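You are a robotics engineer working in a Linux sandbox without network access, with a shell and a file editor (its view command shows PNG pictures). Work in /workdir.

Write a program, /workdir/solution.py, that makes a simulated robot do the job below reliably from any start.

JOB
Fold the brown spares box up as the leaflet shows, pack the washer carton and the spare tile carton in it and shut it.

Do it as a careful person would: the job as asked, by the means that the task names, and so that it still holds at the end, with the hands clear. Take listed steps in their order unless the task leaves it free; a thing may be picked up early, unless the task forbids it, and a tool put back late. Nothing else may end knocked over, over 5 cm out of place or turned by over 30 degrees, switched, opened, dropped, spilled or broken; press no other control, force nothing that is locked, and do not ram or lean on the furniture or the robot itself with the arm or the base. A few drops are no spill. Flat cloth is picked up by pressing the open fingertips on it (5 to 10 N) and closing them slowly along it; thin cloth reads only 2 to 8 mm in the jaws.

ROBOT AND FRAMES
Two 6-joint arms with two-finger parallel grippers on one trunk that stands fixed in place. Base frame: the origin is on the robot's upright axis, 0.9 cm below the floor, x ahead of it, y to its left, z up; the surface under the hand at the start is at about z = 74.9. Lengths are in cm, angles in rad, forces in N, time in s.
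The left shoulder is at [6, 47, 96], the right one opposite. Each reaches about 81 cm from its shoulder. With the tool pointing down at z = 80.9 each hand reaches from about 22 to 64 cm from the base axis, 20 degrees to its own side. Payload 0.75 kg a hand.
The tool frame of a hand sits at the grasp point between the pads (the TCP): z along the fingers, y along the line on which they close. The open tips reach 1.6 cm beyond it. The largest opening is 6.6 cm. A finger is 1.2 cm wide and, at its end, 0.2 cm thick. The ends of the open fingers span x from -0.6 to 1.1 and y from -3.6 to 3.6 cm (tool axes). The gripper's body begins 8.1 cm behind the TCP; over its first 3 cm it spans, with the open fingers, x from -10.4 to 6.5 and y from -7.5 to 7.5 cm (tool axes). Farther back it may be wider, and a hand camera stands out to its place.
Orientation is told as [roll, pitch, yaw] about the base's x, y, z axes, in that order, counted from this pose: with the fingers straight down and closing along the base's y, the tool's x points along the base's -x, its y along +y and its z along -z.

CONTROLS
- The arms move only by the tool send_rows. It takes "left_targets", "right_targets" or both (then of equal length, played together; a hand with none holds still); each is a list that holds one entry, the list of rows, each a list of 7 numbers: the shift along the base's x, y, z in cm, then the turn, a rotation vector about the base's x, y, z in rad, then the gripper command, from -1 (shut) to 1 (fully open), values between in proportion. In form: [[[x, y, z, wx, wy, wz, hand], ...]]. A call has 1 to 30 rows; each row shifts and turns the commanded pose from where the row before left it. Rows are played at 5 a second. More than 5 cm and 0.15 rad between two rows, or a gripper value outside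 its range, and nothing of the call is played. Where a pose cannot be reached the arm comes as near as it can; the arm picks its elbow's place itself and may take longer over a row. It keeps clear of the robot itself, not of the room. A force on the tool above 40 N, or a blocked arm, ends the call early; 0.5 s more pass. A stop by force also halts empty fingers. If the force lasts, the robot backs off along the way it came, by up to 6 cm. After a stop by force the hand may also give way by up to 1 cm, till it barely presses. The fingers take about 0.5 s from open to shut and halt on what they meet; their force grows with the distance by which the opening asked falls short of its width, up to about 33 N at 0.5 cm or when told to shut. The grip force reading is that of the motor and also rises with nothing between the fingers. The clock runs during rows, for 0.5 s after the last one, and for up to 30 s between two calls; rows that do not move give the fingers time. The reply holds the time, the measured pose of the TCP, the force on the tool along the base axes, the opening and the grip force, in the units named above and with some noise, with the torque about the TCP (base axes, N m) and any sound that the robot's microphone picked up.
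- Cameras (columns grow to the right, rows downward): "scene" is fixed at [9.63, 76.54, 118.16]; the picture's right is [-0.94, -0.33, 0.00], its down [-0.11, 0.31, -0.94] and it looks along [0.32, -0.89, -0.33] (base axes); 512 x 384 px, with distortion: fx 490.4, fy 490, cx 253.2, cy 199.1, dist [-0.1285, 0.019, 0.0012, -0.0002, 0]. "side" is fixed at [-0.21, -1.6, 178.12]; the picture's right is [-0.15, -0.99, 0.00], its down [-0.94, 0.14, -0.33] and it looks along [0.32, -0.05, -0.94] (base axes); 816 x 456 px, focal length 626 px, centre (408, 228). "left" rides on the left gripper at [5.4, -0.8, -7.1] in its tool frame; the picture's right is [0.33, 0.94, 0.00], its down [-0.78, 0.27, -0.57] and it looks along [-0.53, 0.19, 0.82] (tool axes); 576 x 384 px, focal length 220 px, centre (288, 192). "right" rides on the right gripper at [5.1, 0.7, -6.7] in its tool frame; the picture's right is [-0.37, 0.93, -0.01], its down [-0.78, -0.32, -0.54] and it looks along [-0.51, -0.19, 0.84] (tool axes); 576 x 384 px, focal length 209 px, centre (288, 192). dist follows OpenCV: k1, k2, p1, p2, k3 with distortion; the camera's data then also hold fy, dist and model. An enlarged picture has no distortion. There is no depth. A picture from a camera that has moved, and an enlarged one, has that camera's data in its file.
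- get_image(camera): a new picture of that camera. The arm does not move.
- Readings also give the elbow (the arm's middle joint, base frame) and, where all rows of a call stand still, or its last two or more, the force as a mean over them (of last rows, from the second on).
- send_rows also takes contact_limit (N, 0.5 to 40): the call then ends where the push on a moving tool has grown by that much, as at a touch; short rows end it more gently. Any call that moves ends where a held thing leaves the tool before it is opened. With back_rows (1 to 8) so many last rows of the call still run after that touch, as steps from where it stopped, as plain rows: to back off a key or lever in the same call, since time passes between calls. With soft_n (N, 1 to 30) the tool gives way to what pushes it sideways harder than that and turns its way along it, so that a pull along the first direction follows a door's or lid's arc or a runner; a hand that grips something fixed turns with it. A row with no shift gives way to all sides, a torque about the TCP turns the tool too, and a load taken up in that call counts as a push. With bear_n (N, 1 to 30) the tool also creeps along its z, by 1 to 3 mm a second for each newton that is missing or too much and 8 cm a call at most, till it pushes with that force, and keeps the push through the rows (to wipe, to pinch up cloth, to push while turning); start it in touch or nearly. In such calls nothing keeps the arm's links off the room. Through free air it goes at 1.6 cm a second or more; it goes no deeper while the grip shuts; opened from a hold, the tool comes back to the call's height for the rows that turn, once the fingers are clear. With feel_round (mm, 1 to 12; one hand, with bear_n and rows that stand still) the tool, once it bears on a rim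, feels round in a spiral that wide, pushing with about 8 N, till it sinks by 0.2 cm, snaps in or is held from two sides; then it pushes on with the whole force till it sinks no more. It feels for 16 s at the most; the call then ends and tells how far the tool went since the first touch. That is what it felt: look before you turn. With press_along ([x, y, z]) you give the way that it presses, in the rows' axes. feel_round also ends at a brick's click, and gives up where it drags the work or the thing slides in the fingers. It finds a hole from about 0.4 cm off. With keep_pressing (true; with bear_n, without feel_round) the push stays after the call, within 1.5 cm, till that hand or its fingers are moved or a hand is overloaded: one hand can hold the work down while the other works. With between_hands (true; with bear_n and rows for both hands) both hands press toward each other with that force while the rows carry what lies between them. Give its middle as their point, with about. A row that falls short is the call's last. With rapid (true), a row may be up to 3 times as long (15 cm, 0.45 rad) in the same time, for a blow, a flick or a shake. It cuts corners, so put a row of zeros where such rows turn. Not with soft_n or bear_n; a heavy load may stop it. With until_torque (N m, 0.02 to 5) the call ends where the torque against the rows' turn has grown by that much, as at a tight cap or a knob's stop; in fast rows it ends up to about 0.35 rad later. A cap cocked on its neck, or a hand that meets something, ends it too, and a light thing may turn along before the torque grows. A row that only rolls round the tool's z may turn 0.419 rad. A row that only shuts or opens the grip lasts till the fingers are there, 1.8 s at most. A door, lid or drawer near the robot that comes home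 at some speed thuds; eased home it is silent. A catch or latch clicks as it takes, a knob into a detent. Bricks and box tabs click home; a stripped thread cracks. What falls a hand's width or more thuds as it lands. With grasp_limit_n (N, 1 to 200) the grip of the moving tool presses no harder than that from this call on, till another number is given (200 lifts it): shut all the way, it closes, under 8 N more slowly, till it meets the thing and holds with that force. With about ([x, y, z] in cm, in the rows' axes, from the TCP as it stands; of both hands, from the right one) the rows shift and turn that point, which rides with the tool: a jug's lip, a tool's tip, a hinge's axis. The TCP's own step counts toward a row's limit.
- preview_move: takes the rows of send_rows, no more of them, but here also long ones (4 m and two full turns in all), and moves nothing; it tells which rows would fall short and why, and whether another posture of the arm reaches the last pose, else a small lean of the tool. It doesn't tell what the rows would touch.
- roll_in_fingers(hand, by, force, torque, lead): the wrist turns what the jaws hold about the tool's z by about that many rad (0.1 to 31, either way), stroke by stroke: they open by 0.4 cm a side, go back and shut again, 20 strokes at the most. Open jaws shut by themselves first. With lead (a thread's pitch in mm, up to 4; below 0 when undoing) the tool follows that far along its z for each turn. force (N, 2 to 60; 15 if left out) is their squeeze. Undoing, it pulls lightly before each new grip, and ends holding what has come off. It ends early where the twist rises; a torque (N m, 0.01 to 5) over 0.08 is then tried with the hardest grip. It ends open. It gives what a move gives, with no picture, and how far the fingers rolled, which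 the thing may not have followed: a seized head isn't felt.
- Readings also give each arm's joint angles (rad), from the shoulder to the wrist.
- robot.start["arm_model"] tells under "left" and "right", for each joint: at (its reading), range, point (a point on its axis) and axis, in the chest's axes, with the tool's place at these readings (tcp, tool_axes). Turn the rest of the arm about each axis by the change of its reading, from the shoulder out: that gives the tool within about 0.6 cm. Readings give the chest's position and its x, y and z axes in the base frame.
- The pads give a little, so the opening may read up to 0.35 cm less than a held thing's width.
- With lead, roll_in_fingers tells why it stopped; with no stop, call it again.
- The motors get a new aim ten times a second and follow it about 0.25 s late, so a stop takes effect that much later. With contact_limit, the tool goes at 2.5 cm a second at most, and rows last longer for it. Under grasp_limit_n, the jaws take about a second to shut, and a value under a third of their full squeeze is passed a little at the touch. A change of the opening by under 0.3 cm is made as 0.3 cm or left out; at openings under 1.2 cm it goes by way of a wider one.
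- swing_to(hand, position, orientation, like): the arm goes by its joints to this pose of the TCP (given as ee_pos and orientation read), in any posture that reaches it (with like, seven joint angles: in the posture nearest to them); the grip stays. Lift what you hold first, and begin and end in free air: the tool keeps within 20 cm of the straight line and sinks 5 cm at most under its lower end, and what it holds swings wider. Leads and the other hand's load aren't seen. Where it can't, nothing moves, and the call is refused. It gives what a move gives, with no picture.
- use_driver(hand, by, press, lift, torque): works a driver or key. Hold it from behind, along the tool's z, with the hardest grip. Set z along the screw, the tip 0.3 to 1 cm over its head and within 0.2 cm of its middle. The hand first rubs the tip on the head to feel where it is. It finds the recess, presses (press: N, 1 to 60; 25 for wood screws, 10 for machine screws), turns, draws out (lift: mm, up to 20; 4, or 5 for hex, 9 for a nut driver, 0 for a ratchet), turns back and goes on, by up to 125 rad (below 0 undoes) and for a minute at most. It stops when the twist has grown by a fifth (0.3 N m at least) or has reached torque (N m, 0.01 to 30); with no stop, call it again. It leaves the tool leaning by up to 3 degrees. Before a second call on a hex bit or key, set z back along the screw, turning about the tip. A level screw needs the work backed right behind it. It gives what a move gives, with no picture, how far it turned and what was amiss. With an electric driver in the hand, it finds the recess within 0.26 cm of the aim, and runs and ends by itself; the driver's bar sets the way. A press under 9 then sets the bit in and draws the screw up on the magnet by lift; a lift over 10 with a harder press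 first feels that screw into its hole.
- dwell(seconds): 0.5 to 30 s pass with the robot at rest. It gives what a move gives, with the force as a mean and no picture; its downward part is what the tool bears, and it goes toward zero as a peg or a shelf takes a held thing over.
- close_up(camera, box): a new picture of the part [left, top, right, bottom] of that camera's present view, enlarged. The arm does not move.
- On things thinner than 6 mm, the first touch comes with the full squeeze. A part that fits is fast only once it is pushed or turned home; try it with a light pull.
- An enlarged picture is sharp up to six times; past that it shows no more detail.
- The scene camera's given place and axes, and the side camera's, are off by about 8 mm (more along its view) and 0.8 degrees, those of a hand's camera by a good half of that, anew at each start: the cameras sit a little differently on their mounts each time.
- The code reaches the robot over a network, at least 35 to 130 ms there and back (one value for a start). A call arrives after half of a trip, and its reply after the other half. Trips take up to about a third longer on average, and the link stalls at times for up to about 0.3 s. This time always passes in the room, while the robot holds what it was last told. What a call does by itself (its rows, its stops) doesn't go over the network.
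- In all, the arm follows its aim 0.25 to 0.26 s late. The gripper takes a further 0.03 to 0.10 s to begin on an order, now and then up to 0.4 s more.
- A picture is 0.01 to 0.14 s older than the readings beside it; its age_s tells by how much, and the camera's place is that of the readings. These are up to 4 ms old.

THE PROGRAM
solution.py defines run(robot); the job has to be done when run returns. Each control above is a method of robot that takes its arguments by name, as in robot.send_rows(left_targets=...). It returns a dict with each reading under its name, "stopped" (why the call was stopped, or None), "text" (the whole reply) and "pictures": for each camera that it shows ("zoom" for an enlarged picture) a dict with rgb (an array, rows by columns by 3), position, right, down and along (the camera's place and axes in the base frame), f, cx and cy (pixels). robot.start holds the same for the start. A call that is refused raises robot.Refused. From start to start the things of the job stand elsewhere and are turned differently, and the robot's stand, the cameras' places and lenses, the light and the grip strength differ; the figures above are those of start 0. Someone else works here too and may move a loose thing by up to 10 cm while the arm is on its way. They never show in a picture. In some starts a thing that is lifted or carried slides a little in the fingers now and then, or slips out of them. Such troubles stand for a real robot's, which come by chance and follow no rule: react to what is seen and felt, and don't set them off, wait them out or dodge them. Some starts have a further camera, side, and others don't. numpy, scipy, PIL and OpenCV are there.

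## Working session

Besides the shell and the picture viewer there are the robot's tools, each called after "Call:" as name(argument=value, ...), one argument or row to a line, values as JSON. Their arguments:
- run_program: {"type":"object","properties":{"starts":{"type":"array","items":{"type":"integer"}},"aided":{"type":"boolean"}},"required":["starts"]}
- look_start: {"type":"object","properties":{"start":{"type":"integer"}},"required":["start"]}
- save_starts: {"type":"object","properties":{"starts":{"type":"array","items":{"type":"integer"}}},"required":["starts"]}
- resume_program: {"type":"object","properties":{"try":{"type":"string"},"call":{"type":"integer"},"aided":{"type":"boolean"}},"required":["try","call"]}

Start 0 reads:
time: 0.0
left_ee_pos: [35.21, -0.26, 95.01]
left_orientation: [0.023, 0.014, -0.005]
left_ft_force: [0.3, 0.4, 0.4]
left_torque: [0.01, -0.02, 0.0]
left_opening: 6.59
left_gripper_force: 0.0
left_joint angles: [1.018, 0.838, 0.0, 0.623, 0.0, 1.709, 1.011]
left_elbow: [19.8, 24.71, 111.72]
right_ee_pos: [33.75, -35.63, 99.07]
right_orientation: [-0.007, 0.016, 0.004]
right_ft_force: [-0.5, 0.7, 0.4]
right_torque: [0.03, 0.0, 0.03]
right_opening: 6.59
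right_gripper_force: 0.1
right_joint angles: [0.389, -0.154, 0.0, 1.977, 0.0, 1.335, 0.386]
right_elbow: [7.22, -46.5, 126.61]
chest position: [-0.01, 0.01, 96.0]
chest axes: [[1.0, 0.0, 0.0], [0.0, 1.0, 0.0], [0.0, 0.0, 1.0]]
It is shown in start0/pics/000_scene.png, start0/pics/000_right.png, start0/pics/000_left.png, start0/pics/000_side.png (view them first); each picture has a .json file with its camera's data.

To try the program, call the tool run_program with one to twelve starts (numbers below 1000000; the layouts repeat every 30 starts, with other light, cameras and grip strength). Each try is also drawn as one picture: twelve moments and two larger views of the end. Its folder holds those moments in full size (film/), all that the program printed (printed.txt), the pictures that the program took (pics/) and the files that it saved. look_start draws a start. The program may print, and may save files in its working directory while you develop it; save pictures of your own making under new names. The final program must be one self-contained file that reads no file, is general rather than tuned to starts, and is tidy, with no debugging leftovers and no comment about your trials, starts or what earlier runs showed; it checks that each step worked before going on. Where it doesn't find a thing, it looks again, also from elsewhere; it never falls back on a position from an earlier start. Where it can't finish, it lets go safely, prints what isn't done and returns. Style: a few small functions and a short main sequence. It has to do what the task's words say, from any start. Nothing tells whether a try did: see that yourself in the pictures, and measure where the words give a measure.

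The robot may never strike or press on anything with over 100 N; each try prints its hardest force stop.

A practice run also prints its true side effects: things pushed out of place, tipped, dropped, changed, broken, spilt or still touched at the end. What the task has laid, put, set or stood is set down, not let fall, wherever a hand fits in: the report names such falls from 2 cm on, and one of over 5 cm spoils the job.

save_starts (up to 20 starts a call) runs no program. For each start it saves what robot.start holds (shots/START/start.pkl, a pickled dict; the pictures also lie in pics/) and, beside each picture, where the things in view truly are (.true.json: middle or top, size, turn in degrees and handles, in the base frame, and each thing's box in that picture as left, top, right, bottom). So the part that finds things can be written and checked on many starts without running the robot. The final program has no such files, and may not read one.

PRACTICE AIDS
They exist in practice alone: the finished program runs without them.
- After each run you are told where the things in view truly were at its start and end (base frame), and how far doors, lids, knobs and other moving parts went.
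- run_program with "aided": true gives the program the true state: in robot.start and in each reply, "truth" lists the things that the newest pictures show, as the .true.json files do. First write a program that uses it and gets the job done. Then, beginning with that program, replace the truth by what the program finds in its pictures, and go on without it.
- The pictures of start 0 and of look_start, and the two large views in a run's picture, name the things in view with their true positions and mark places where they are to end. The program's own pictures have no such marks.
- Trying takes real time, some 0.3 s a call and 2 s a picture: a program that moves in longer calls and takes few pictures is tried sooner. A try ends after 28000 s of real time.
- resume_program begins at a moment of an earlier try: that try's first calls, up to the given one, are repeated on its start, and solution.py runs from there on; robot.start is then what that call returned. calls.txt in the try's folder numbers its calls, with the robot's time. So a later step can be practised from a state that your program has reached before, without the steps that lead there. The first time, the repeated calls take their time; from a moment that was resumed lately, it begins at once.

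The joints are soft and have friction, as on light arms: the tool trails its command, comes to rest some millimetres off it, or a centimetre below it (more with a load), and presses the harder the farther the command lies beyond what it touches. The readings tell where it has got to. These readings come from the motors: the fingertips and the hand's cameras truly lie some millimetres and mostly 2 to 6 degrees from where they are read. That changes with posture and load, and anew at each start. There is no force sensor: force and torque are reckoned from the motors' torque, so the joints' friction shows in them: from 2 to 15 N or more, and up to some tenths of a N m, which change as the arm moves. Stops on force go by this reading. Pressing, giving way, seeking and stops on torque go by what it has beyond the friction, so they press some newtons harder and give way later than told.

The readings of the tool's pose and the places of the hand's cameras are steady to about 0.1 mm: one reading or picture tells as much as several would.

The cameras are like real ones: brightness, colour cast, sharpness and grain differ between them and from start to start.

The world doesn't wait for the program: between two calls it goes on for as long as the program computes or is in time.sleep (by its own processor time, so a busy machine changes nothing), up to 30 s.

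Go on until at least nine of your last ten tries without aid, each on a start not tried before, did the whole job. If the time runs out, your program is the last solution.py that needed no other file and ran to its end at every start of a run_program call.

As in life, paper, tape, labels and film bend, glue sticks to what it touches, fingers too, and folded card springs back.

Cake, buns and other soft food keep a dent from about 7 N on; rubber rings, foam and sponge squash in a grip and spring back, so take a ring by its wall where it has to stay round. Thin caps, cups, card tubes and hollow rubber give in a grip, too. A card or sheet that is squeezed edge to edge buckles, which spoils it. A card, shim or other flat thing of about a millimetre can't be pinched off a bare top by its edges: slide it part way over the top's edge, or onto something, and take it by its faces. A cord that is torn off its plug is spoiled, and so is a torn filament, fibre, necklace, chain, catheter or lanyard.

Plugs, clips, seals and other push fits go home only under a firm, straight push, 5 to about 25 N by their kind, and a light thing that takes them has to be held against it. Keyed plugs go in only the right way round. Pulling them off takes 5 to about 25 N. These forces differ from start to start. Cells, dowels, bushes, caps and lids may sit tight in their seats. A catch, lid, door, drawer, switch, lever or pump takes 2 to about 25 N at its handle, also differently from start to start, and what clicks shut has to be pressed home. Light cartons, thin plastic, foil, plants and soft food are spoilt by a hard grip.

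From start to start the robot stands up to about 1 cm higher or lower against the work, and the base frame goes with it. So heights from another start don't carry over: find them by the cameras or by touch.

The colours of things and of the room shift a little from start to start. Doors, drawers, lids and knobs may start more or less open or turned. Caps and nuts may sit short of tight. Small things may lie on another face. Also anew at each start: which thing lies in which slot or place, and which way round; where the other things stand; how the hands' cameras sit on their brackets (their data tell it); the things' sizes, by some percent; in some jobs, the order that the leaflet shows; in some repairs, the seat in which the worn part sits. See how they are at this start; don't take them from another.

```bash
cd /workdir; ls -laR . | head -50; for f in start0/pics/*.json; do echo $f; cat $f; echo; done; nproc; free -g; python3 -c "import cv2, scipy, numpy; print(cv2.__version__, scipy.__version__, numpy.__version__)"
```

```text
.:
total 16
drwxr-xr-x  4 agent agent 4096 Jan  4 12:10 .
drwxr-xr-x 22 root  root  4096 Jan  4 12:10 ..
drwxr-xr-x  2 agent agent 4096 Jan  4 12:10 pics
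drwxr-xr-x  3 agent agent 4096 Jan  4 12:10 start0

./pics:
total 8
drwxr-xr-x 2 agent agent 4096 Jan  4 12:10 .
drwxr-xr-x 4 agent agent 4096 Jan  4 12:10 ..

./start0:
total 12
drwxr-xr-x 3 agent agent 4096 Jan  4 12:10 .
drwxr-xr-x 4 agent agent 4096 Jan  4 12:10 ..
drwxr-xr-x 2 agent agent 4096 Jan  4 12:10 pics

./start0/pics:
total 1572
drwxr-xr-x 2 agent agent   4096 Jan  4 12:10 .
drwxr-xr-x 3 agent agent   4096 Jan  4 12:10 ..
-rw-r--r-- 1 agent agent    196 Jan  1  1970 000_left.json
-rw-r--r-- 1 agent agent 347835 Jan  1  1970 000_left.png
-rw-r--r-- 1 agent agent    197 Jan  1  1970 000_right.json
-rw-r--r-- 1 agent agent 335267 Jan  1  1970 000_right.png
-rw-r--r-- 1 agent agent    271 Jan  1  1970 000_scene.json
-rw-r--r-- 1 agent agent 344554 Jan  1  1970 000_scene.png
-rw-r--r-- 1 agent agent    193 Jan  1  1970 000_side.json
-rw-r--r-- 1 agent agent 550513 Jan  1  1970 000_side.png
start0/pics/000_left.json
{"position": [29.96, -1.14, 102.15], "right": [-0.3261, 0.9449, 0.0277], "down": [0.7879, 0.2556, 0.5603], "along": [0.5224, 0.2045, -0.8278], "f": 219.6, "cx": 288.0, "cy": 192.0, "age_s": 0.018}
start0/pics/000_right.json
{"position": [28.72, -34.95, 105.82], "right": [0.3647, 0.9312, 0.0021], "down": [0.7872, -0.3094, 0.5335], "along": [0.4974, -0.1929, -0.8458], "f": 209.4, "cx": 288.0, "cy": 192.0, "age_s": 0.03}
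start0/pics/000_scene.json
{"position": [9.63, 76.54, 118.16], "right": [-0.9424, -0.3344, 0.0], "down": [-0.1094, 0.3082, -0.945], "along": [0.316, -0.8906, -0.327], "f": 490.4, "cx": 253.2, "cy": 199.1, "fy": 490.0, "dist": [-0.1285, 0.019, 0.0012, -0.0002, 0], "model": "radial", "age_s": 0.119}
start0/pics/000_side.json
{"position": [-0.21, -1.6, 178.12], "right": [-0.1451, -0.9894, 0.0], "down": [-0.935, 0.1371, -0.327], "along": [0.3236, -0.0475, -0.945], "f": 626.4, "cx": 408.0, "cy": 228.0, "age_s": 0.102}
2
               total        used        free      shared  buff/cache   available
Mem:               3           0           3           0           0           3
Swap:              0           0           0
4.12.0 1.16.1 2.3.5
```

View /workdir/start0/pics/000_scene.png

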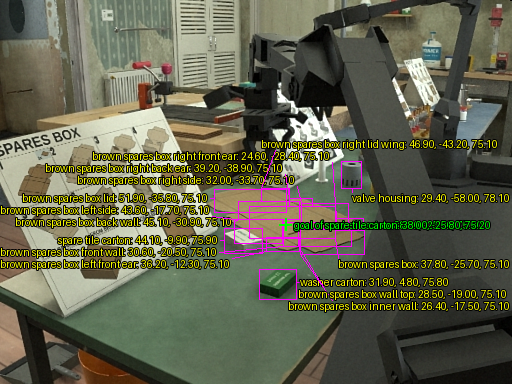

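View /workdir/start0/pics/000_side.png

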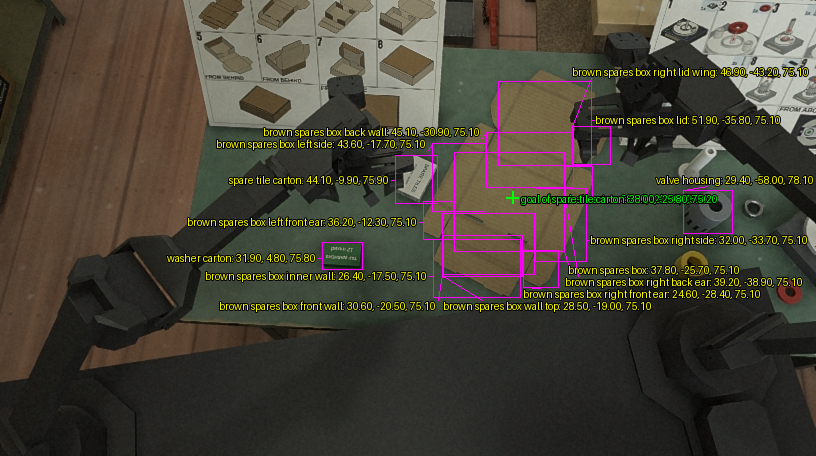

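View /workdir/start0/pics/000_left.png

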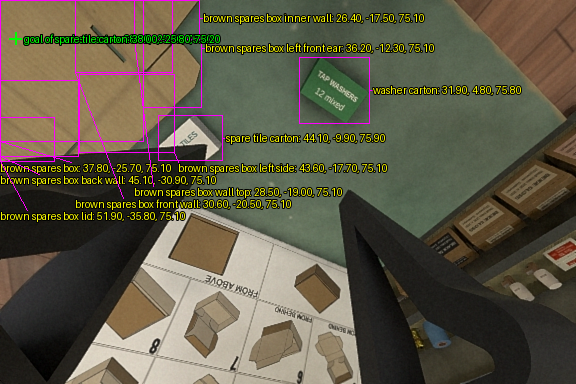

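View /workdir/start0/pics/000_right.png

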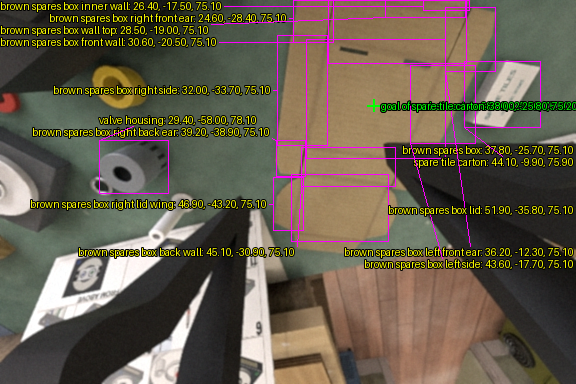

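Call:
save_starts(
  starts=[0,1,2,3,4,5,6,7,8,9,10,11,12,13,14,15,16,17,18,19],
)

```text
shots/0: start.pkl, pics/000_scene.true.json, pics/000_right.true.json, pics/000_left.true.json, pics/000_side.true.json
shots/1: start.pkl, pics/000_scene.true.json, pics/000_right.true.json, pics/000_left.true.json, pics/000_side.true.json
shots/2: start.pkl, pics/000_scene.true.json, pics/000_right.true.json, pics/000_left.true.json, pics/000_side.true.json
shots/3: start.pkl, pics/000_scene.true.json, pics/000_right.true.json, pics/000_left.true.json, pics/000_side.true.json
shots/4: start.pkl, pics/000_scene.true.json, pics/000_right.true.json, pics/000_left.true.json, pics/000_side.true.json
shots/5: start.pkl, pics/000_scene.true.json, pics/000_right.true.json, pics/000_left.true.json, pics/000_side.true.json
shots/6: start.pkl, pics/000_scene.true.json, pics/000_right.true.json, pics/000_left.true.json, pics/000_side.true.json
shots/7: start.pkl, pics/000_scene.true.json, pics/000_right.true.json, pics/000_left.true.json, pics/000_side.true.json
shots/8: start.pkl, pics/000_scene.true.json, pics/000_right.true.json, pics/000_left.true.json, pics/000_side.true.json
shots/9: start.pkl, pics/000_scene.true.json, pics/000_right.true.json, pics/000_left.true.json, pics/000_side.true.json
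shots/10: start.pkl, pics/000_scene.true.json, pics/000_right.true.json, pics/000_left.true.json, pics/000_side.true.json
shots/11: start.pkl, pics/000_scene.true.json, pics/000_right.true.json, pics/000_left.true.json, pics/000_side.true.json
shots/12: start.pkl, pics/000_scene.true.json, pics/000_right.true.json, pics/000_left.true.json, pics/000_side.true.json
shots/13: start.pkl, pics/000_scene.true.json, pics/000_right.true.json, pics/000_left.true.json, pics/000_side.true.json
shots/14: start.pkl, pics/000_scene.true.json, pics/000_right.true.json, pics/000_left.true.json, pics/000_side.true.json
shots/15: start.pkl, pics/000_scene.true.json, pics/000_right.true.json, pics/000_left.true.json, pics/000_side.true.json
shots/16: start.pkl, pics/000_scene.true.json, pics/000_right.true.json, pics/000_left.true.json, pics/000_side.true.json
shots/17: start.pkl, pics/000_scene.true.json, pics/000_right.true.json, pics/000_left.true.json, pics/000_side.true.json
shots/18: start.pkl, pics/000_scene.true.json, pics/000_right.true.json, pics/000_left.true.json, pics/000_side.true.json
shots/19: start.pkl, pics/000_scene.true.json, pics/000_right.true.json, pics/000_left.true.json, pics/000_side.true.json
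```

```bash
cd /workdir; ls shots/0 shots/0/pics; cat shots/0/pics/000_side.true.json; echo; python3 -c "
import pickle
d=pickle.load(open('shots/0/start.pkl','rb'))
for k,v in d.items():
    if k=='pictures':
        for c,p in v.items(): print(c,{a:(b if a!='rgb' else b.shape) for a,b in p.items()})
    else: print(k,':',v)
"
```

```text
shots/0:
pics
start.pkl

shots/0/pics:
000_left.json
000_left.png
000_left.true.json
000_right.json
000_right.png
000_right.true.json
000_scene.json
000_scene.png
000_scene.true.json
000_side.json
000_side.png
000_side.true.json
{"time_s": 0.0, "things": [{"name": "brown spares box", "centre": [37.8, -25.7, 75.1], "size": [15.3, 13.3, 0.3], "yaw": -126.0, "tilt": 0, "foot_top_z": [74.9, 75.2], "box": [454, 152, 564, 251]}, {"name": "washer carton", "centre": [31.9, 4.8, 75.8], "size": [6.5, 3.9, 1.8], "yaw": 78.0, "tilt": 0, "foot_top_z": [74.9, 76.7], "box": [322, 242, 362, 269]}, {"name": "brown spares box inside", "top": [38.0, -25.8, 75.2], "size": [12.6, 9.6], "yaw": -126.0}, {"name": "spare tile carton", "centre": [44.1, -9.9, 75.9], "size": [7.3, 4.7, 1.8], "yaw": 145.0, "tilt": 0, "foot_top_z": [74.9, 76.8], "box": [395, 155, 437, 203]}, {"name": "brown spares box left front ear", "centre": [36.2, -12.3, 75.1], "handles": [[33.8, -11.7, 75.1]], "moves": "turns", "axis": [0.58, 0.81, 0.0], "pivot": [38.5, -13.9, 75.1], "now": -0.0, "shut_open": [90.0, 0.0], "box": [423, 201, 453, 239]}, {"name": "brown spares box right side", "centre": [32.0, -33.7, 75.1], "moves": "turns", "axis": [-0.81, 0.58, 0.0], "pivot": [33.3, -31.9, 75.1], "now": -0.0, "shut_open": [90.0, 0.0], "box": [535, 188, 586, 261]}, {"name": "brown spares box right back ear", "centre": [39.2, -38.9, 75.1], "handles": [[41.0, -39.7, 75.1]], "moves": "turns", "axis":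 [-0.58, -0.81, 0.0], "pivot": [37.1, -37.5, 75.1], "now": 0.0, "shut_open": [90.0, 0.0], "box": [565, 166, 592, 198]}, {"name": "brown spares box right front ear", "centre": [24.6, -28.4, 75.1], "handles": [[23.0, -26.7, 75.1]], "moves": "turns", "axis": [0.58, 0.81, 0.0], "pivot": [26.9, -30.1, 75.1], "now": -0.0, "shut_open": [90.0, 0.0], "box": [523, 250, 558, 287]}, {"name": "brown spares box back wall", "centre": [45.1, -30.9, 75.1], "moves": "turns", "axis": [-0.58, -0.81, 0.0], "pivot": [43.2, -29.6, 75.1], "now": -0.0, "shut_open": [90.0, 0.0], "box": [486, 132, 573, 187]}, {"name": "brown spares box inner wall", "centre": [26.4, -17.5, 75.1], "handles": [[25.3, -16.7, 75.1]], "moves": "turns", "axis": [0.58, 0.81, 0.0], "pivot": [28.2, -18.8, 75.1], "now": 0.0, "shut_open": [90.0, 0.0], "box": [433, 239, 520, 297]}, {"name": "brown spares box left side", "centre": [43.6, -17.7, 75.1], "moves": "turns", "axis": [0.81, -0.58, 0.0], "pivot": [42.3, -19.5, 75.1], "now": -0.0, "shut_open": [90.0, 0.0], "box": [432, 143, 485, 211]}, {"name": "brown spares box wall top", "centre": [28.5, -19.0, 75.1], "moves": "turns", "axis": [0.58, 0.81, 0.0], "pivot": [28.8, -19.2, 75.1], "now": -0.0, "shut_open": [90.0, 0.0], "box": [443, 235, 522, 276]}, {"name": "brown spares box front wall", "centre": [30.6, -20.5, 75.1], "moves": "turns", "axis": [0.58, 0.81, 0.0], "pivot": [32.4, -21.8, 75.1], "now": -0.0, "shut_open": [90.0, 0.0], "box": [442, 213, 534, 274]}, {"name": "brown spares box right lid wing", "centre": [46.9, -43.2, 75.1], "handles": [[47.0, -44.8, 75.1]], "moves": "turns", "axis": [-0.81, 0.58, 0.0], "pivot": [47.7, -41.7, 75.1], "now": 0.0, "shut_open": [90.0, 0.0], "box": [572, 126, 610, 164]}, {"name": "brown spares box lid", "centre": [51.9, -35.8, 75.1], "moves":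 "turns", "axis": [-0.58, -0.81, 0.0], "pivot": [46.9, -32.2, 75.1], "now": -0.0, "shut_open": [90.0, 0.0], "box": [498, 81, 591, 165]}, {"name": "valve housing", "centre": [29.4, -58.0, 78.1], "size": [5.4, 5.4, 6.3], "yaw": -103.0, "tilt": 0, "foot_top_z": [74.9, 81.3], "box": [683, 190, 732, 233]}]}
stopped : None
text : time: 0.0
left_ee_pos: [35.21, -0.26, 95.01]
left_orientation: [0.023, 0.014, -0.005]
left_ft_force: [0.3, 0.4, 0.4]
left_torque: [0.01, -0.02, 0.0]
left_opening: 6.59
left_gripper_force: 0.0
left_joint angles: [1.018, 0.838, 0.0, 0.623, 0.0, 1.709, 1.011]
left_elbow: [19.8, 24.71, 111.72]
right_ee_pos: [33.75, -35.63, 99.07]
right_orientation: [-0.007, 0.016, 0.004]
right_ft_force: [-0.5, 0.7, 0.4]
right_torque: [0.03, 0.0, 0.03]
right_opening: 6.59
right_gripper_force: 0.1
right_joint angles: [0.389, -0.154, 0.0, 1.977, 0.0, 1.335, 0.386]
right_elbow: [7.22, -46.5, 126.61]
chest position: [-0.01, 0.01, 96.0]
chest axes: [[1.0, 0.0, 0.0], [0.0, 1.0, 0.0], [0.0, 0.0, 1.0]]
time : 0.0
left_ee_pos : [35.21, -0.26, 95.01]
left_orientation : [0.023, 0.014, -0.005]
left_ft_force : [0.3, 0.4, 0.4]
left_torque : [0.01, -0.02, 0.0]
left_opening : 6.59
left_gripper_force : 0.0
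left_joint angles : [1.018, 0.838, 0.0, 0.623, 0.0, 1.709, 1.011]
left_elbow : [19.8, 24.71, 111.72]
right_ee_pos : [33.75, -35.63, 99.07]
right_orientation : [-0.007, 0.016, 0.004]
right_ft_force : [-0.5, 0.7, 0.4]
right_torque : [0.03, 0.0, 0.03]
right_opening : 6.59
right_gripper_force : 0.1
right_joint angles : [0.389, -0.154, 0.0, 1.977, 0.0, 1.335, 0.386]
right_elbow : [7.22, -46.5, 126.61]
chest position : [-0.01, 0.01, 96.0]
chest axes : [[1.0, 0.0, 0.0], [0.0, 1.0, 0.0], [0.0, 0.0, 1.0]]
scene {'position': array([  9.63,  76.54, 118.16]), 'right': array([-0.9424, -0.3344,  0.    ]), 'down': array([-0.1094,  0.3082, -0.945 ]), 'along': array([ 0.316 , -0.8906, -0.327 ]), 'f': 490.4, 'cx': 253.2, 'cy': 199.1, 'fy': 490.0, 'dist': array([-0.1285,  0.019 ,  0.0012, -0.0002,  0.    ]), 'model': 'radial', 'age_s': 0.119, 'rgb': (384, 512, 3)}
right {'position': array([ 28.72, -34.95, 105.82]), 'right': array([0.3647, 0.9312, 0.0021]), 'down': array([ 0.7872, -0.3094,  0.5335]), 'along': array([ 0.4974, -0.1929, -0.8458]), 'f': 209.4, 'cx': 288.0, 'cy': 192.0, 'age_s': 0.03, 'rgb': (384, 576, 3)}
left {'position': array([ 29.96,  -1.14, 102.15]), 'right': array([-0.3261,  0.9449,  0.0277]), 'down': array([0.7879, 0.2556, 0.5603]), 'along': array([ 0.5224,  0.2045, -0.8278]), 'f': 219.6, 'cx': 288.0, 'cy': 192.0, 'age_s': 0.018, 'rgb': (384, 576, 3)}
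side {'position': array([ -0.21,  -1.6 , 178.12]), 'right': array([-0.1451, -0.9894,  0.    ]), 'down': array([-0.935 ,  0.1371, -0.327 ]), 'along': array([ 0.3236, -0.0475, -0.945 ]), 'f': 626.4, 'cx': 408.0, 'cy': 228.0, 'age_s': 0.102, 'rgb': (456, 816, 3)}
arm_model : {'left': {'at': [1.017, 0.83706, 0.0, 0.62308, 0.0007, 1.70798, 1.0102], 'range': [[-3.05433, 3.05433], [-1.81514, 1.22173], [0.0, 0.0], [0.03491, 3.10669], [-3.05433, 3.05433], [-1.8326, 2.19911], [-3.05433, 3.05433]], 'point': [[6.0, 47.0, -4.81], [6.0, 47.0, 0.0], [6.0, 47.0, 0.0], [19.81, 24.66, 15.67], [30.27, 7.75, 17.88], [35.49, -0.7, 18.99], [35.34, -0.47, 8.51]], 'axis': [[0.0, 0.0, -1.0], [0.8506, 0.5259, 0.0], [0.0, 0.0, 0.0], [0.8506, 0.5259, 0.0], [-0.5226, 0.8454, -0.1106], [0.8506, 0.5258, -0.0008], [0.0145, -0.022, 0.9997]], 'slides': [False, False, False, False, False, False, False], 'tcp': [35.21, -0.26, -0.98], 'tool_axes': [[-0.9999, 0.0061, 0.0138], [0.0064, 0.9997, 0.0219], [-0.0137, 0.022, -0.9997]]}, 'right': {'at': [0.38921, -0.15289, 0.0, 1.97746, -0.00035, 1.3357, 0.38572], 'range': [[-3.05433, 3.05433], [-1.81514, 1.22173], [0.0, 0.0], [0.03491, 3.10669], [-3.05433, 3.05433], [-1.8326, 2.19911], [-3.05433, 3.05433]], 'point': [[6.0, -47.0, -4.8], [6.0, -47.0, 0.0], [6.0, -47.0, 0.0], [7.22, -46.5, 30.56], [25.13, -39.15, 25.54], [34.09, -35.48, 23.03], [33.91, -35.56, 12.55]], 'axis': [[0.0, 0.0, 1.0], [-0.3795, 0.9252, 0.0], [0.0, 0.0, 0.0], [-0.3795, 0.9252, 0.0], [0.8956, 0.3673, -0.251], [-0.3796, 0.9252, -0.0004], [-0.0171, -0.0074, -0.9998]], 'slides': [False, False, False, False, False, False, False], 'tcp': [33.75, -35.63, 3.06], 'tool_axes': [[-0.9999, -0.0028, 0.0163], [-0.0029, 1.0, -0.0074], [-0.0163, -0.0074, -0.9998]]}}
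```

Call:
save_starts(
  starts=[20,21,22,23,24,25,26,27,28,29,30,31,32,33,34,35,36,37,38,39],
)

```text
shots/20: start.pkl, pics/000_scene.true.json, pics/000_right.true.json, pics/000_left.true.json, pics/000_side.true.json
shots/21: start.pkl, pics/000_scene.true.json, pics/000_right.true.json, pics/000_left.true.json, pics/000_side.true.json
shots/22: start.pkl, pics/000_scene.true.json, pics/000_right.true.json, pics/000_left.true.json, pics/000_side.true.json
shots/23: start.pkl, pics/000_scene.true.json, pics/000_right.true.json, pics/000_left.true.json, pics/000_side.true.json
shots/24: start.pkl, pics/000_scene.true.json, pics/000_right.true.json, pics/000_left.true.json, pics/000_side.true.json
shots/25: start.pkl, pics/000_scene.true.json, pics/000_right.true.json, pics/000_left.true.json, pics/000_side.true.json
shots/26: start.pkl, pics/000_scene.true.json, pics/000_right.true.json, pics/000_left.true.json, pics/000_side.true.json
shots/27: start.pkl, pics/000_scene.true.json, pics/000_right.true.json, pics/000_left.true.json, pics/000_side.true.json
shots/28: start.pkl, pics/000_scene.true.json, pics/000_right.true.json, pics/000_left.true.json, pics/000_side.true.json
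shots/29: start.pkl, pics/000_scene.true.json, pics/000_right.true.json, pics/000_left.true.json, pics/000_side.true.json
shots/30: start.pkl, pics/000_scene.true.json, pics/000_right.true.json, pics/000_left.true.json, pics/000_side.true.json
shots/31: start.pkl, pics/000_scene.true.json, pics/000_right.true.json, pics/000_left.true.json, pics/000_side.true.json
shots/32: start.pkl, pics/000_scene.true.json, pics/000_right.true.json, pics/000_left.true.json, pics/000_side.true.json
shots/33: start.pkl, pics/000_scene.true.json, pics/000_right.true.json, pics/000_left.true.json, pics/000_side.true.json
shots/34: start.pkl, pics/000_scene.true.json, pics/000_right.true.json, pics/000_left.true.json, pics/000_side.true.json
shots/35: start.pkl, pics/000_scene.true.json, pics/000_right.true.json, pics/000_left.true.json, pics/000_side.true.json
shots/36: start.pkl, pics/000_scene.true.json, pics/000_right.true.json, pics/000_left.true.json, pics/000_side.true.json
shots/37: start.pkl, pics/000_scene.true.json, pics/000_right.true.json, pics/000_left.true.json, pics/000_side.true.json
shots/38: start.pkl, pics/000_scene.true.json, pics/000_right.true.json, pics/000_left.true.json, pics/000_side.true.json
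shots/39: start.pkl, pics/000_scene.true.json, pics/000_right.true.json, pics/000_left.true.json, pics/000_side.true.json
```

```bash
cd /workdir; mkdir -p dev v; cat > dev/summ.py <<'E'
import pickle,json,glob,numpy as np
for s in range(40):
    d=pickle.load(open(f'shots/{s}/start.pkl','rb'))
    T={}
    for f in glob.glob(f'shots/{s}/pics/*.true.json'):
        for t in json.load(open(f))['things']: T[t['name']]=t
    b=T['brown spares box']; w=T.get('washer carton'); t=T.get('spare tile carton')
    print(s,list(d['pictures']),'box',b['centre'],b['size'],b['yaw'],'W',w['centre'],w['size'],w['yaw'],'T',t['centre'],t['size'],t['yaw'],[ (n,T[n].get('centre')) for n in T if 'spares' not in n and 'carton' not in n])
E
python3 dev/summ.py
python3 -c "
from PIL import Image
for k in range(3):
    im=Image.new('RGB',(816*2,456*3))
    for i in range(6):
        im.paste(Image.open(f'shots/{k*6+i}/pics/000_side.png'),((i%2)*816,(i//2)*456))
    im.save(f'v/side{k}.png')
"
```

```text
0 ['scene', 'right', 'left', 'side'] box [37.8, -25.7, 75.1] [15.3, 13.3, 0.3] -126.0 W [31.9, 4.8, 75.8] [6.5, 3.9, 1.8] 78.0 T [44.1, -9.9, 75.9] [7.3, 4.7, 1.8] 145.0 [('valve housing', [29.4, -58.0, 78.1])]
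1 ['scene', 'right', 'left', 'side'] box [40.5, -9.6, 75.1] [15.3, 13.3, 0.3] -104.0 W [38.7, 25.0, 75.8] [7.1, 4.3, 1.8] 175.0 T [42.2, 12.1, 75.9] [7.2, 4.6, 1.9] -48.0 [('yellow float', [30.2, -36.2, 76.4])]
2 ['scene', 'right', 'left', 'side'] box [34.3, -8.6, 73.9] [15.3, 13.3, 0.3] -88.0 W [44.2, 11.6, 74.8] [6.8, 4.1, 2.0] 114.0 T [40.5, 23.1, 74.7] [7.2, 4.6, 2.0] -27.0 [('leaflet', [60.2, 31.9, 87.0])]
3 ['scene', 'right', 'left', 'side'] box [41.7, -19.6, 73.9] [15.3, 13.3, 0.3] -98.0 W [48.4, 2.2, 74.8] [7.0, 4.2, 2.0] 52.0 T [35.8, 9.3, 74.7] [7.5, 4.8, 1.9] -49.0 [('leaflet', [53.9, -62.7, 87.0]), ('plunger tube', [39.9, -44.0, 78.2]), ('valve housing', [31.5, -48.1, 77.1]), ('ring weight', [37.0, -57.7, 74.4])]
4 ['scene', 'right', 'left', 'side'] box [36.4, -12.4, 74.1] [15.3, 13.3, 0.3] -93.0 W [49.7, 8.1, 75.0] [6.6, 4.0, 2.1] 31.0 T [54.1, 17.4, 74.9] [7.6, 4.9, 1.8] -121.0 []
5 ['scene', 'right', 'left', 'side'] box [44.4, -23.2, 73.4] [15.3, 13.3, 0.3] -108.0 W [33.1, 2.7, 74.2] [6.9, 4.1, 1.9] 67.0 T [40.5, -1.6, 74.3] [7.8, 5.0, 2.0] -106.0 [('valve housing', [42.6, -48.3, 76.6]), ('plunger tube', [49.2, -51.6, 77.7]), ('leaflet', [59.9, 12.1, 86.6])]
6 ['scene', 'right', 'left', 'side'] box [37.2, -13.5, 75.1] [15.3, 13.3, 0.3] -87.0 W [30.1, 13.2, 75.9] [7.4, 4.5, 2.0] -129.0 T [44.1, 23.0, 75.8] [7.7, 5.0, 1.8] 88.0 [('valve housing', [41.9, -30.8, 78.0])]
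7 ['scene', 'right', 'left', 'side'] box [35.4, -13.6, 73.5] [15.3, 13.3, 0.3] -100.0 W [32.5, 9.5, 74.3] [7.1, 4.2, 1.8] -172.0 T [49.6, 8.1, 74.3] [7.2, 4.6, 1.9] -94.0 []
8 ['scene', 'right', 'left', 'side'] box [33.1, -5.4, 73.5] [15.3, 13.3, 0.3] -90.0 W [26.7, 15.9, 74.2] [6.7, 4.0, 1.8] -44.0 T [41.3, 19.8, 74.4] [7.7, 4.9, 2.0] -107.0 [('yellow float', [35.3, -29.9, 74.9])]
9 ['scene', 'right', 'left', 'side'] box [32.9, -24.2, 74.3] [15.3, 13.3, 0.3] -136.0 W [32.3, -3.3, 75.2] [7.5, 4.5, 2.0] 14.0 T [40.6, -8.4, 75.2] [7.7, 4.9, 1.9] 50.0 [('plunger tube', [43.6, -53.4, 78.7])]
10 ['scene', 'right', 'left', 'side'] box [36.3, -19.1, 73.9] [15.3, 13.3, 0.3] -100.0 W [37.9, 9.1, 74.6] [6.5, 3.9, 1.8] 51.0 T [46.7, -3.6, 74.7] [6.9, 4.4, 2.1] 96.0 [('valve housing', [31.5, -44.6, 76.8])]
11 ['scene', 'right', 'left', 'side'] box [36.8, -7.2, 74.1] [15.3, 13.3, 0.3] -114.0 W [36.9, 13.8, 74.9] [7.6, 4.5, 1.8] -116.0 T [48.3, 8.0, 74.9] [7.5, 4.8, 1.8] -40.0 []
12 ['scene', 'right', 'left', 'side'] box [36.9, -17.5, 73.9] [15.3, 13.3, 0.3] -91.0 W [34.4, 8.1, 74.7] [7.0, 4.2, 1.9] -7.0 T [45.4, 2.8, 74.7] [7.2, 4.6, 1.9] -123.0 [('plunger tube', [50.7, -47.0, 77.9])]
13 ['scene', 'right', 'left', 'side'] box [37.5, -13.4, 73.9] [15.3, 13.3, 0.3] -87.0 W [36.4, 19.3, 74.6] [7.3, 4.4, 1.8] -67.0 T [39.8, 5.4, 74.6] [7.9, 5.1, 1.8] 147.0 [('yellow float', [31.3, -37.1, 75.2]), ('valve housing', [45.7, -38.7, 76.8])]
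14 ['scene', 'right', 'left', 'side'] box [39.4, -20.9, 74.0] [15.3, 13.3, 0.3] -81.0 W [30.4, -1.8, 74.8] [7.4, 4.4, 1.9] 164.0 T [44.9, 0.9, 74.8] [8.0, 5.1, 2.0] 53.0 [('valve housing', [41.1, -47.3, 76.9]), ('yellow float', [31.8, -44.7, 75.3]), ('plunger tube', [55.2, -50.8, 77.9])]
15 ['scene', 'right', 'left', 'side'] box [36.4, -13.3, 75.1] [15.3, 13.3, 0.3] -174.0 W [29.7, 14.6, 75.8] [6.8, 4.1, 1.8] -29.0 T [47.5, 10.8, 75.9] [7.4, 4.7, 1.9] 46.0 []
16 ['scene', 'right', 'left', 'side'] box [34.0, -18.8, 73.5] [15.3, 13.3, 0.3] -99.0 W [44.6, 6.2, 74.4] [6.9, 4.2, 1.9] 121.0 T [27.3, -1.2, 74.4] [7.0, 4.5, 2.0] 142.0 [('valve housing', [38.0, -43.2, 76.7]), ('leaflet', [61.0, 19.3, 86.7])]
17 ['scene', 'right', 'left', 'side'] box [36.7, -11.8, 74.0] [15.3, 13.3, 0.3] -93.0 W [33.0, 19.5, 74.9] [7.3, 4.4, 2.0] 7.0 T [48.4, 7.5, 74.8] [7.8, 5.0, 1.9] 31.0 [('leaflet', [67.5, 24.0, 87.1])]
18 ['scene', 'right', 'left', 'side'] box [37.8, -28.6, 74.6] [15.3, 13.3, 0.3] -98.0 W [38.8, -7.8, 75.5] [7.1, 4.2, 2.1] -7.0 T [45.4, 0.6, 75.4] [7.3, 4.7, 1.9] -99.0 [('valve housing', [31.7, -57.1, 77.9])]
19 ['scene', 'right', 'left', 'side'] box [31.1, -7.0, 73.6] [15.3, 13.3, 0.3] -90.0 W [45.2, 9.3, 74.4] [7.3, 4.4, 1.9] -73.0 T [31.3, 19.4, 74.4] [7.1, 4.5, 1.9] -105.0 [('leaflet', [62.7, 27.7, 86.7]), ('valve housing', [37.0, -33.2, 76.9])]
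20 ['scene', 'right', 'left', 'side'] box [32.6, -14.6, 75.1] [15.3, 13.3, 0.3] -84.0 W [38.8, 10.9, 76.0] [7.4, 4.4, 2.0] -150.0 T [34.1, 24.7, 75.9] [7.1, 4.5, 1.9] -99.0 [('leaflet', [58.5, 26.7, 88.2])]
21 ['scene', 'right', 'left', 'side'] box [37.3, -16.8, 74.5] [15.3, 13.3, 0.3] -103.0 W [33.0, 2.8, 75.3] [6.5, 3.9, 1.9] -32.0 T [39.9, 9.1, 75.3] [7.8, 5.0, 1.9] 89.0 [('valve housing', [32.7, -43.7, 77.8])]
22 ['scene', 'right', 'left', 'side'] box [44.3, -16.8, 73.3] [15.3, 13.3, 0.3] 23.0 W [37.7, 21.9, 74.1] [6.5, 3.9, 1.8] -8.0 T [47.1, 23.2, 74.2] [7.4, 4.7, 2.1] -63.0 []
23 ['scene', 'right', 'left', 'side'] box [41.5, -15.0, 74.1] [15.3, 13.3, 0.3] -103.0 W [34.0, 4.2, 74.8] [7.4, 4.5, 1.8] -101.0 T [47.9, 9.8, 74.9] [8.0, 5.1, 1.9] -121.0 []
24 ['scene', 'right', 'left', 'side'] box [32.3, -18.2, 74.6] [15.3, 13.3, 0.3] -96.0 W [42.5, 11.5, 75.5] [7.3, 4.4, 2.0] -108.0 T [42.1, -0.2, 75.4] [7.3, 4.6, 1.9] 1.0 [('valve housing', [36.8, -45.6, 77.8]), ('plunger tube', [43.3, -51.9, 78.9])]
25 ['scene', 'right', 'left', 'side'] box [33.1, -1.1, 73.2] [15.3, 13.3, 0.3] -98.0 W [30.9, 19.5, 74.0] [6.8, 4.1, 1.9] 36.0 T [42.1, 13.7, 74.0] [7.4, 4.8, 1.9] 139.0 [('leaflet', [62.8, 29.7, 86.3])]
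26 ['scene', 'right', 'left', 'side'] box [37.5, -24.6, 73.8] [15.3, 13.3, 0.3] -77.0 W [39.3, -1.4, 74.6] [7.4, 4.4, 2.0] -31.0 T [48.2, 0.8, 74.6] [7.5, 4.8, 1.9] 145.0 [('valve housing', [45.5, -42.5, 77.0]), ('yellow float', [36.7, -47.7, 75.2])]
27 ['scene', 'right', 'left', 'side'] box [46.3, -20.1, 74.4] [15.3, 13.3, 0.3] -110.0 W [32.5, -2.6, 75.1] [6.7, 4.0, 1.9] 179.0 T [48.1, 4.5, 75.2] [7.4, 4.7, 2.0] -101.0 [('plunger tube', [48.6, -49.2, 78.2]), ('valve housing', [39.0, -53.6, 77.4])]
28 ['scene', 'right', 'left', 'side'] box [41.6, -27.1, 74.5] [15.3, 13.3, 0.3] -124.0 W [44.8, 4.1, 75.4] [7.0, 4.2, 2.0] 160.0 T [40.7, -6.2, 75.3] [7.4, 4.7, 1.8] -49.0 [('valve housing', [33.8, -51.4, 77.5]), ('yellow float', [22.5, -54.2, 75.9]), ('leaflet', [64.7, 2.9, 87.7])]
29 ['scene', 'right', 'left', 'side'] box [36.8, -16.2, 74.9] [15.3, 13.3, 0.3] -108.0 W [43.9, 8.3, 75.7] [6.9, 4.2, 2.0] -77.0 T [32.6, 6.0, 75.7] [7.7, 4.9, 2.0] 87.0 [('leaflet', [61.8, 20.2, 88.0])]
30 ['scene', 'right', 'left', 'side'] box [37.8, -25.7, 75.1] [15.3, 13.3, 0.3] -126.0 W [31.9, 4.8, 75.8] [6.5, 3.9, 1.8] 78.0 T [44.1, -9.9, 75.9] [7.3, 4.7, 1.8] 145.0 [('plunger tube', [38.0, -58.6, 79.5]), ('valve housing', [29.4, -58.0, 78.1]), ('yellow float', [20.8, -53.3, 76.4]), ('leaflet', [50.3, -70.4, 88.2]), ('ring weight', [29.5, -67.5, 75.5])]
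31 ['scene', 'right', 'left', 'side'] box [40.5, -9.6, 75.1] [15.3, 13.3, 0.3] -104.0 W [38.7, 25.0, 75.8] [7.1, 4.3, 1.8] 175.0 T [42.2, 12.1, 75.9] [7.2, 4.6, 1.9] -48.0 []
32 ['scene', 'right', 'left', 'side'] box [34.3, -8.6, 73.9] [15.3, 13.3, 0.3] -88.0 W [44.2, 11.6, 74.8] [6.8, 4.1, 2.0] 114.0 T [40.5, 23.1, 74.7] [7.2, 4.6, 2.0] -27.0 [('leaflet', [60.2, 31.9, 87.0])]
33 ['scene', 'right', 'left', 'side'] box [41.7, -19.6, 73.9] [15.3, 13.3, 0.3] -98.0 W [48.4, 2.2, 74.8] [7.0, 4.2, 2.0] 52.0 T [35.8, 9.3, 74.7] [7.5, 4.8, 1.9] -49.0 [('leaflet', [53.9, -62.7, 87.0]), ('plunger tube', [39.9, -44.0, 78.2]), ('valve housing', [31.5, -48.1, 77.1]), ('ring weight', [37.0, -57.7, 74.4])]
34 ['scene', 'right', 'left', 'side'] box [36.4, -12.4, 74.1] [15.3, 13.3, 0.3] -93.0 W [49.7, 8.0, 75.0] [6.6, 4.0, 2.1] 31.0 T [54.1, 17.4, 74.9] [7.6, 4.9, 1.8] -121.0 []
35 ['scene', 'right', 'left', 'side'] box [44.4, -23.2, 73.4] [15.3, 13.3, 0.3] -108.0 W [33.1, 2.7, 74.2] [6.9, 4.1, 1.9] 67.0 T [40.5, -1.6, 74.3] [7.8, 5.0, 2.0] -106.0 [('valve housing', [42.6, -48.3, 76.6]), ('leaflet', [59.9, 12.1, 86.6]), ('plunger tube', [49.2, -51.6, 77.7]), ('yellow float', [31.8, -49.4, 74.9])]
36 ['scene', 'right', 'left', 'side'] box [37.2, -13.5, 75.1] [15.3, 13.3, 0.3] -87.0 W [30.1, 13.2, 75.9] [7.4, 4.5, 2.0] -129.0 T [44.1, 23.0, 75.8] [7.7, 5.0, 1.8] 88.0 [('valve housing', [41.9, -30.8, 78.0])]
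37 ['scene', 'right', 'left', 'side'] box [35.4, -13.6, 73.5] [15.3, 13.3, 0.3] -100.0 W [32.5, 9.5, 74.3] [7.1, 4.2, 1.8] -172.0 T [49.6, 8.1, 74.3] [7.2, 4.6, 1.9] -94.0 [('leaflet', [67.6, 19.2, 86.6]), ('valve housing', [43.0, -42.2, 76.6])]
38 ['scene', 'right', 'left', 'side'] box [33.1, -5.4, 73.5] [15.3, 13.3, 0.3] -90.0 W [26.7, 15.9, 74.2] [6.7, 4.0, 1.8] -44.0 T [41.3, 19.8, 74.4] [7.7, 4.9, 2.0] -107.0 [('plunger tube', [53.0, -27.0, 77.9]), ('yellow float', [35.3, -29.9, 74.9]), ('valve housing', [46.2, -34.3, 76.8])]
39 ['scene', 'right', 'left', 'side'] box [32.9, -24.2, 74.3] [15.3, 13.3, 0.3] -136.0 W [32.3, -3.3, 75.2] [7.5, 4.5, 2.0] 14.0 T [40.6, -8.4, 75.2] [7.7, 4.9, 1.9] 50.0 [('plunger tube', [43.6, -53.5, 78.7]), ('valve housing', [38.4, -60.6, 77.3])]
```

View /workdir/v/side0.png

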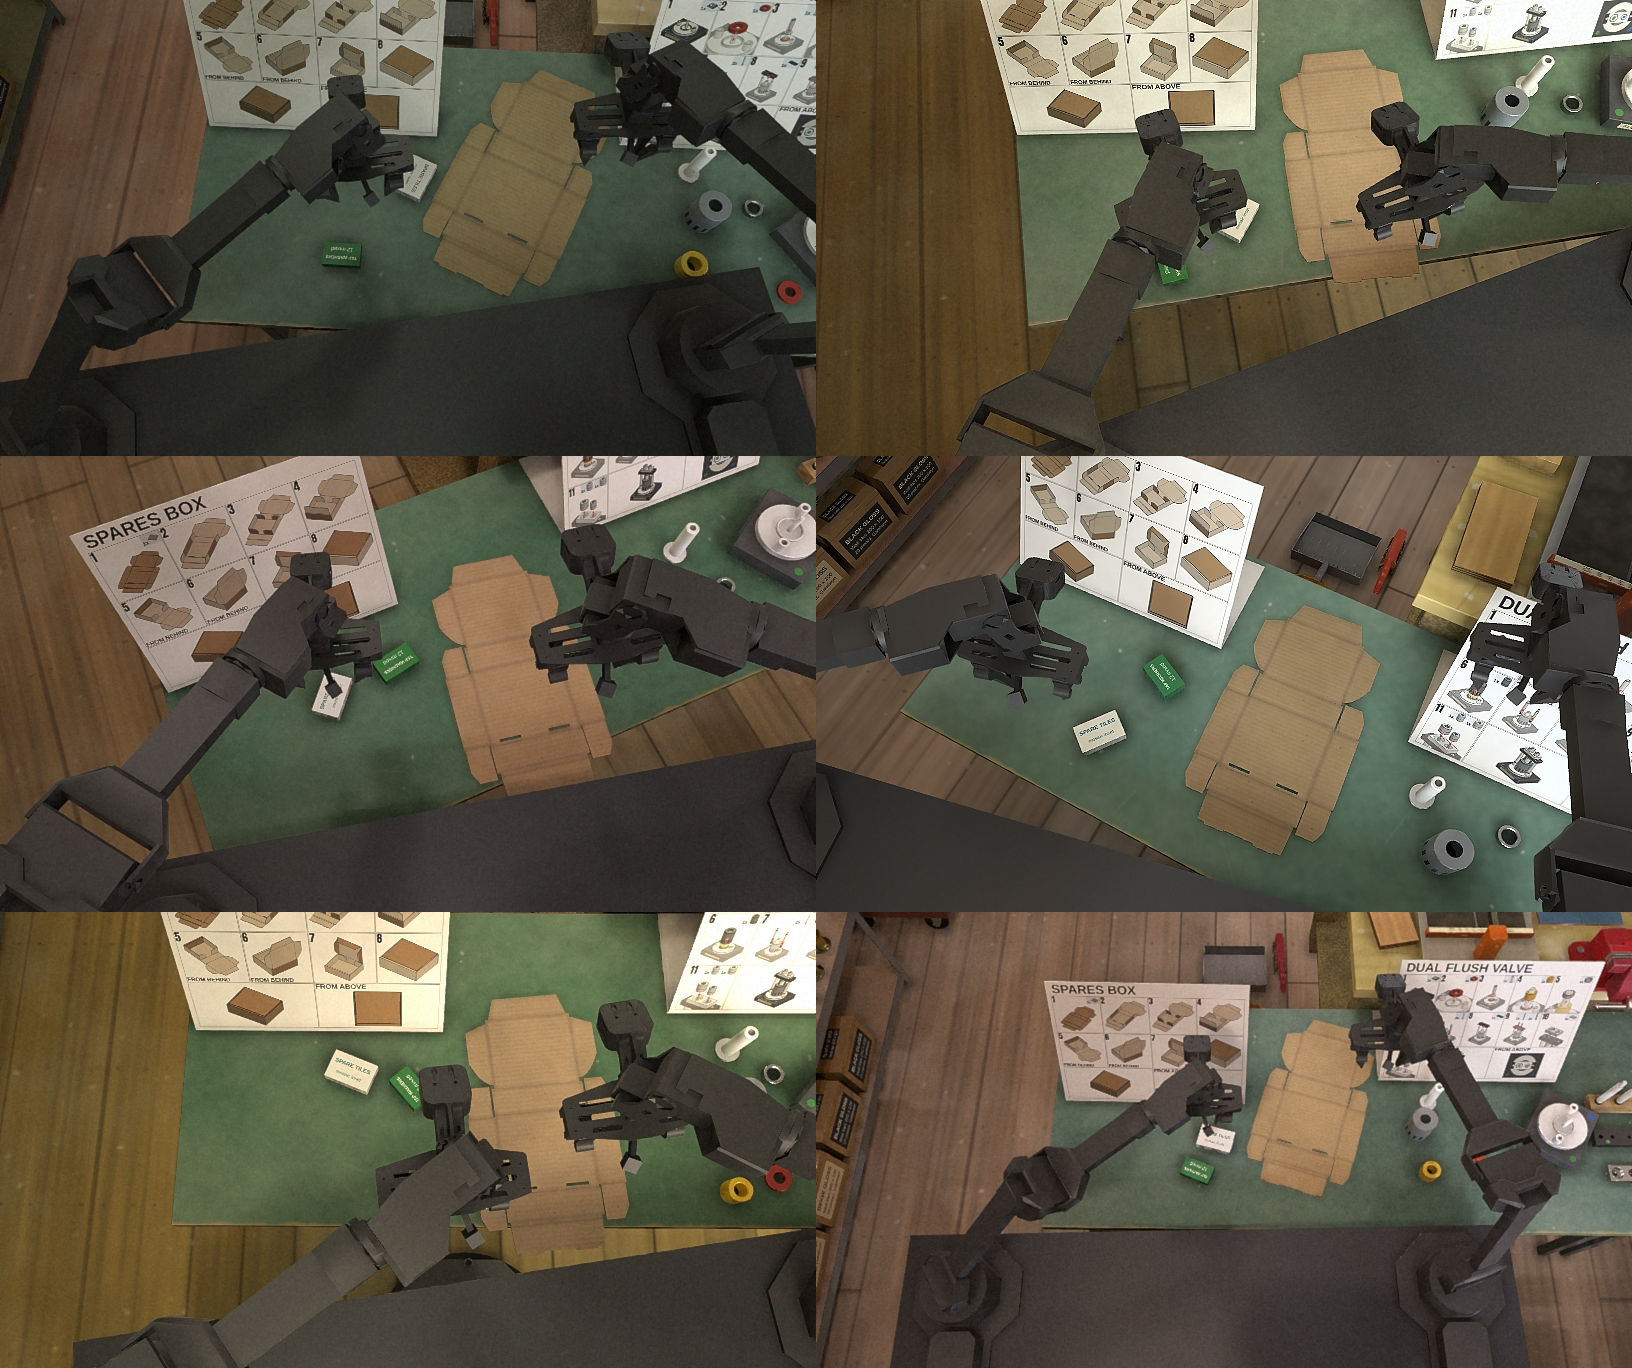

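```bash
cd /workdir; cat > solution.py <<'E'
import numpy as np
from PIL import Image
def run(robot):
    rows=[[-1.0,2.5,1.0,0,0,0,1]]*10
    rr=[[-1,0,1.0,0,0,0,1]]*10
    r=robot.send_rows(left_targets=[rows],right_targets=[rr])
    print(r['text'], list(r['pictures']))
    r=robot.get_image(camera='side'); print(r['text'])
    Image.fromarray(r['pictures']['side']['rgb']).save('my_side.png')
    for i,b in enumerate([[225,65,440,195],[235,85,335,125],[335,85,435,125],[235,120,335,160],[335,120,435,160],[235,155,435,195],[420,100,570,290]]):
        r=robot.close_up(camera='side',box=b)
        Image.fromarray(r['pictures']['zoom']['rgb']).save(f'my_z{i}.png')
        print({k:(v if k!='rgb' else v.shape) for k,v in r['pictures']['zoom'].items()}, r.get('time'))
    print(r.get('truth'))
E
python3 -c "
from PIL import Image
im=Image.new('RGB',(816*2,456*3))
for i,s in enumerate([9,15,22,19,25,28]):
    im.paste(Image.open(f'shots/{s}/pics/000_side.png'),((i%2)*816,(i//2)*456))
im.save(f'v/side1.png')
"
```

```text
(no output)
```

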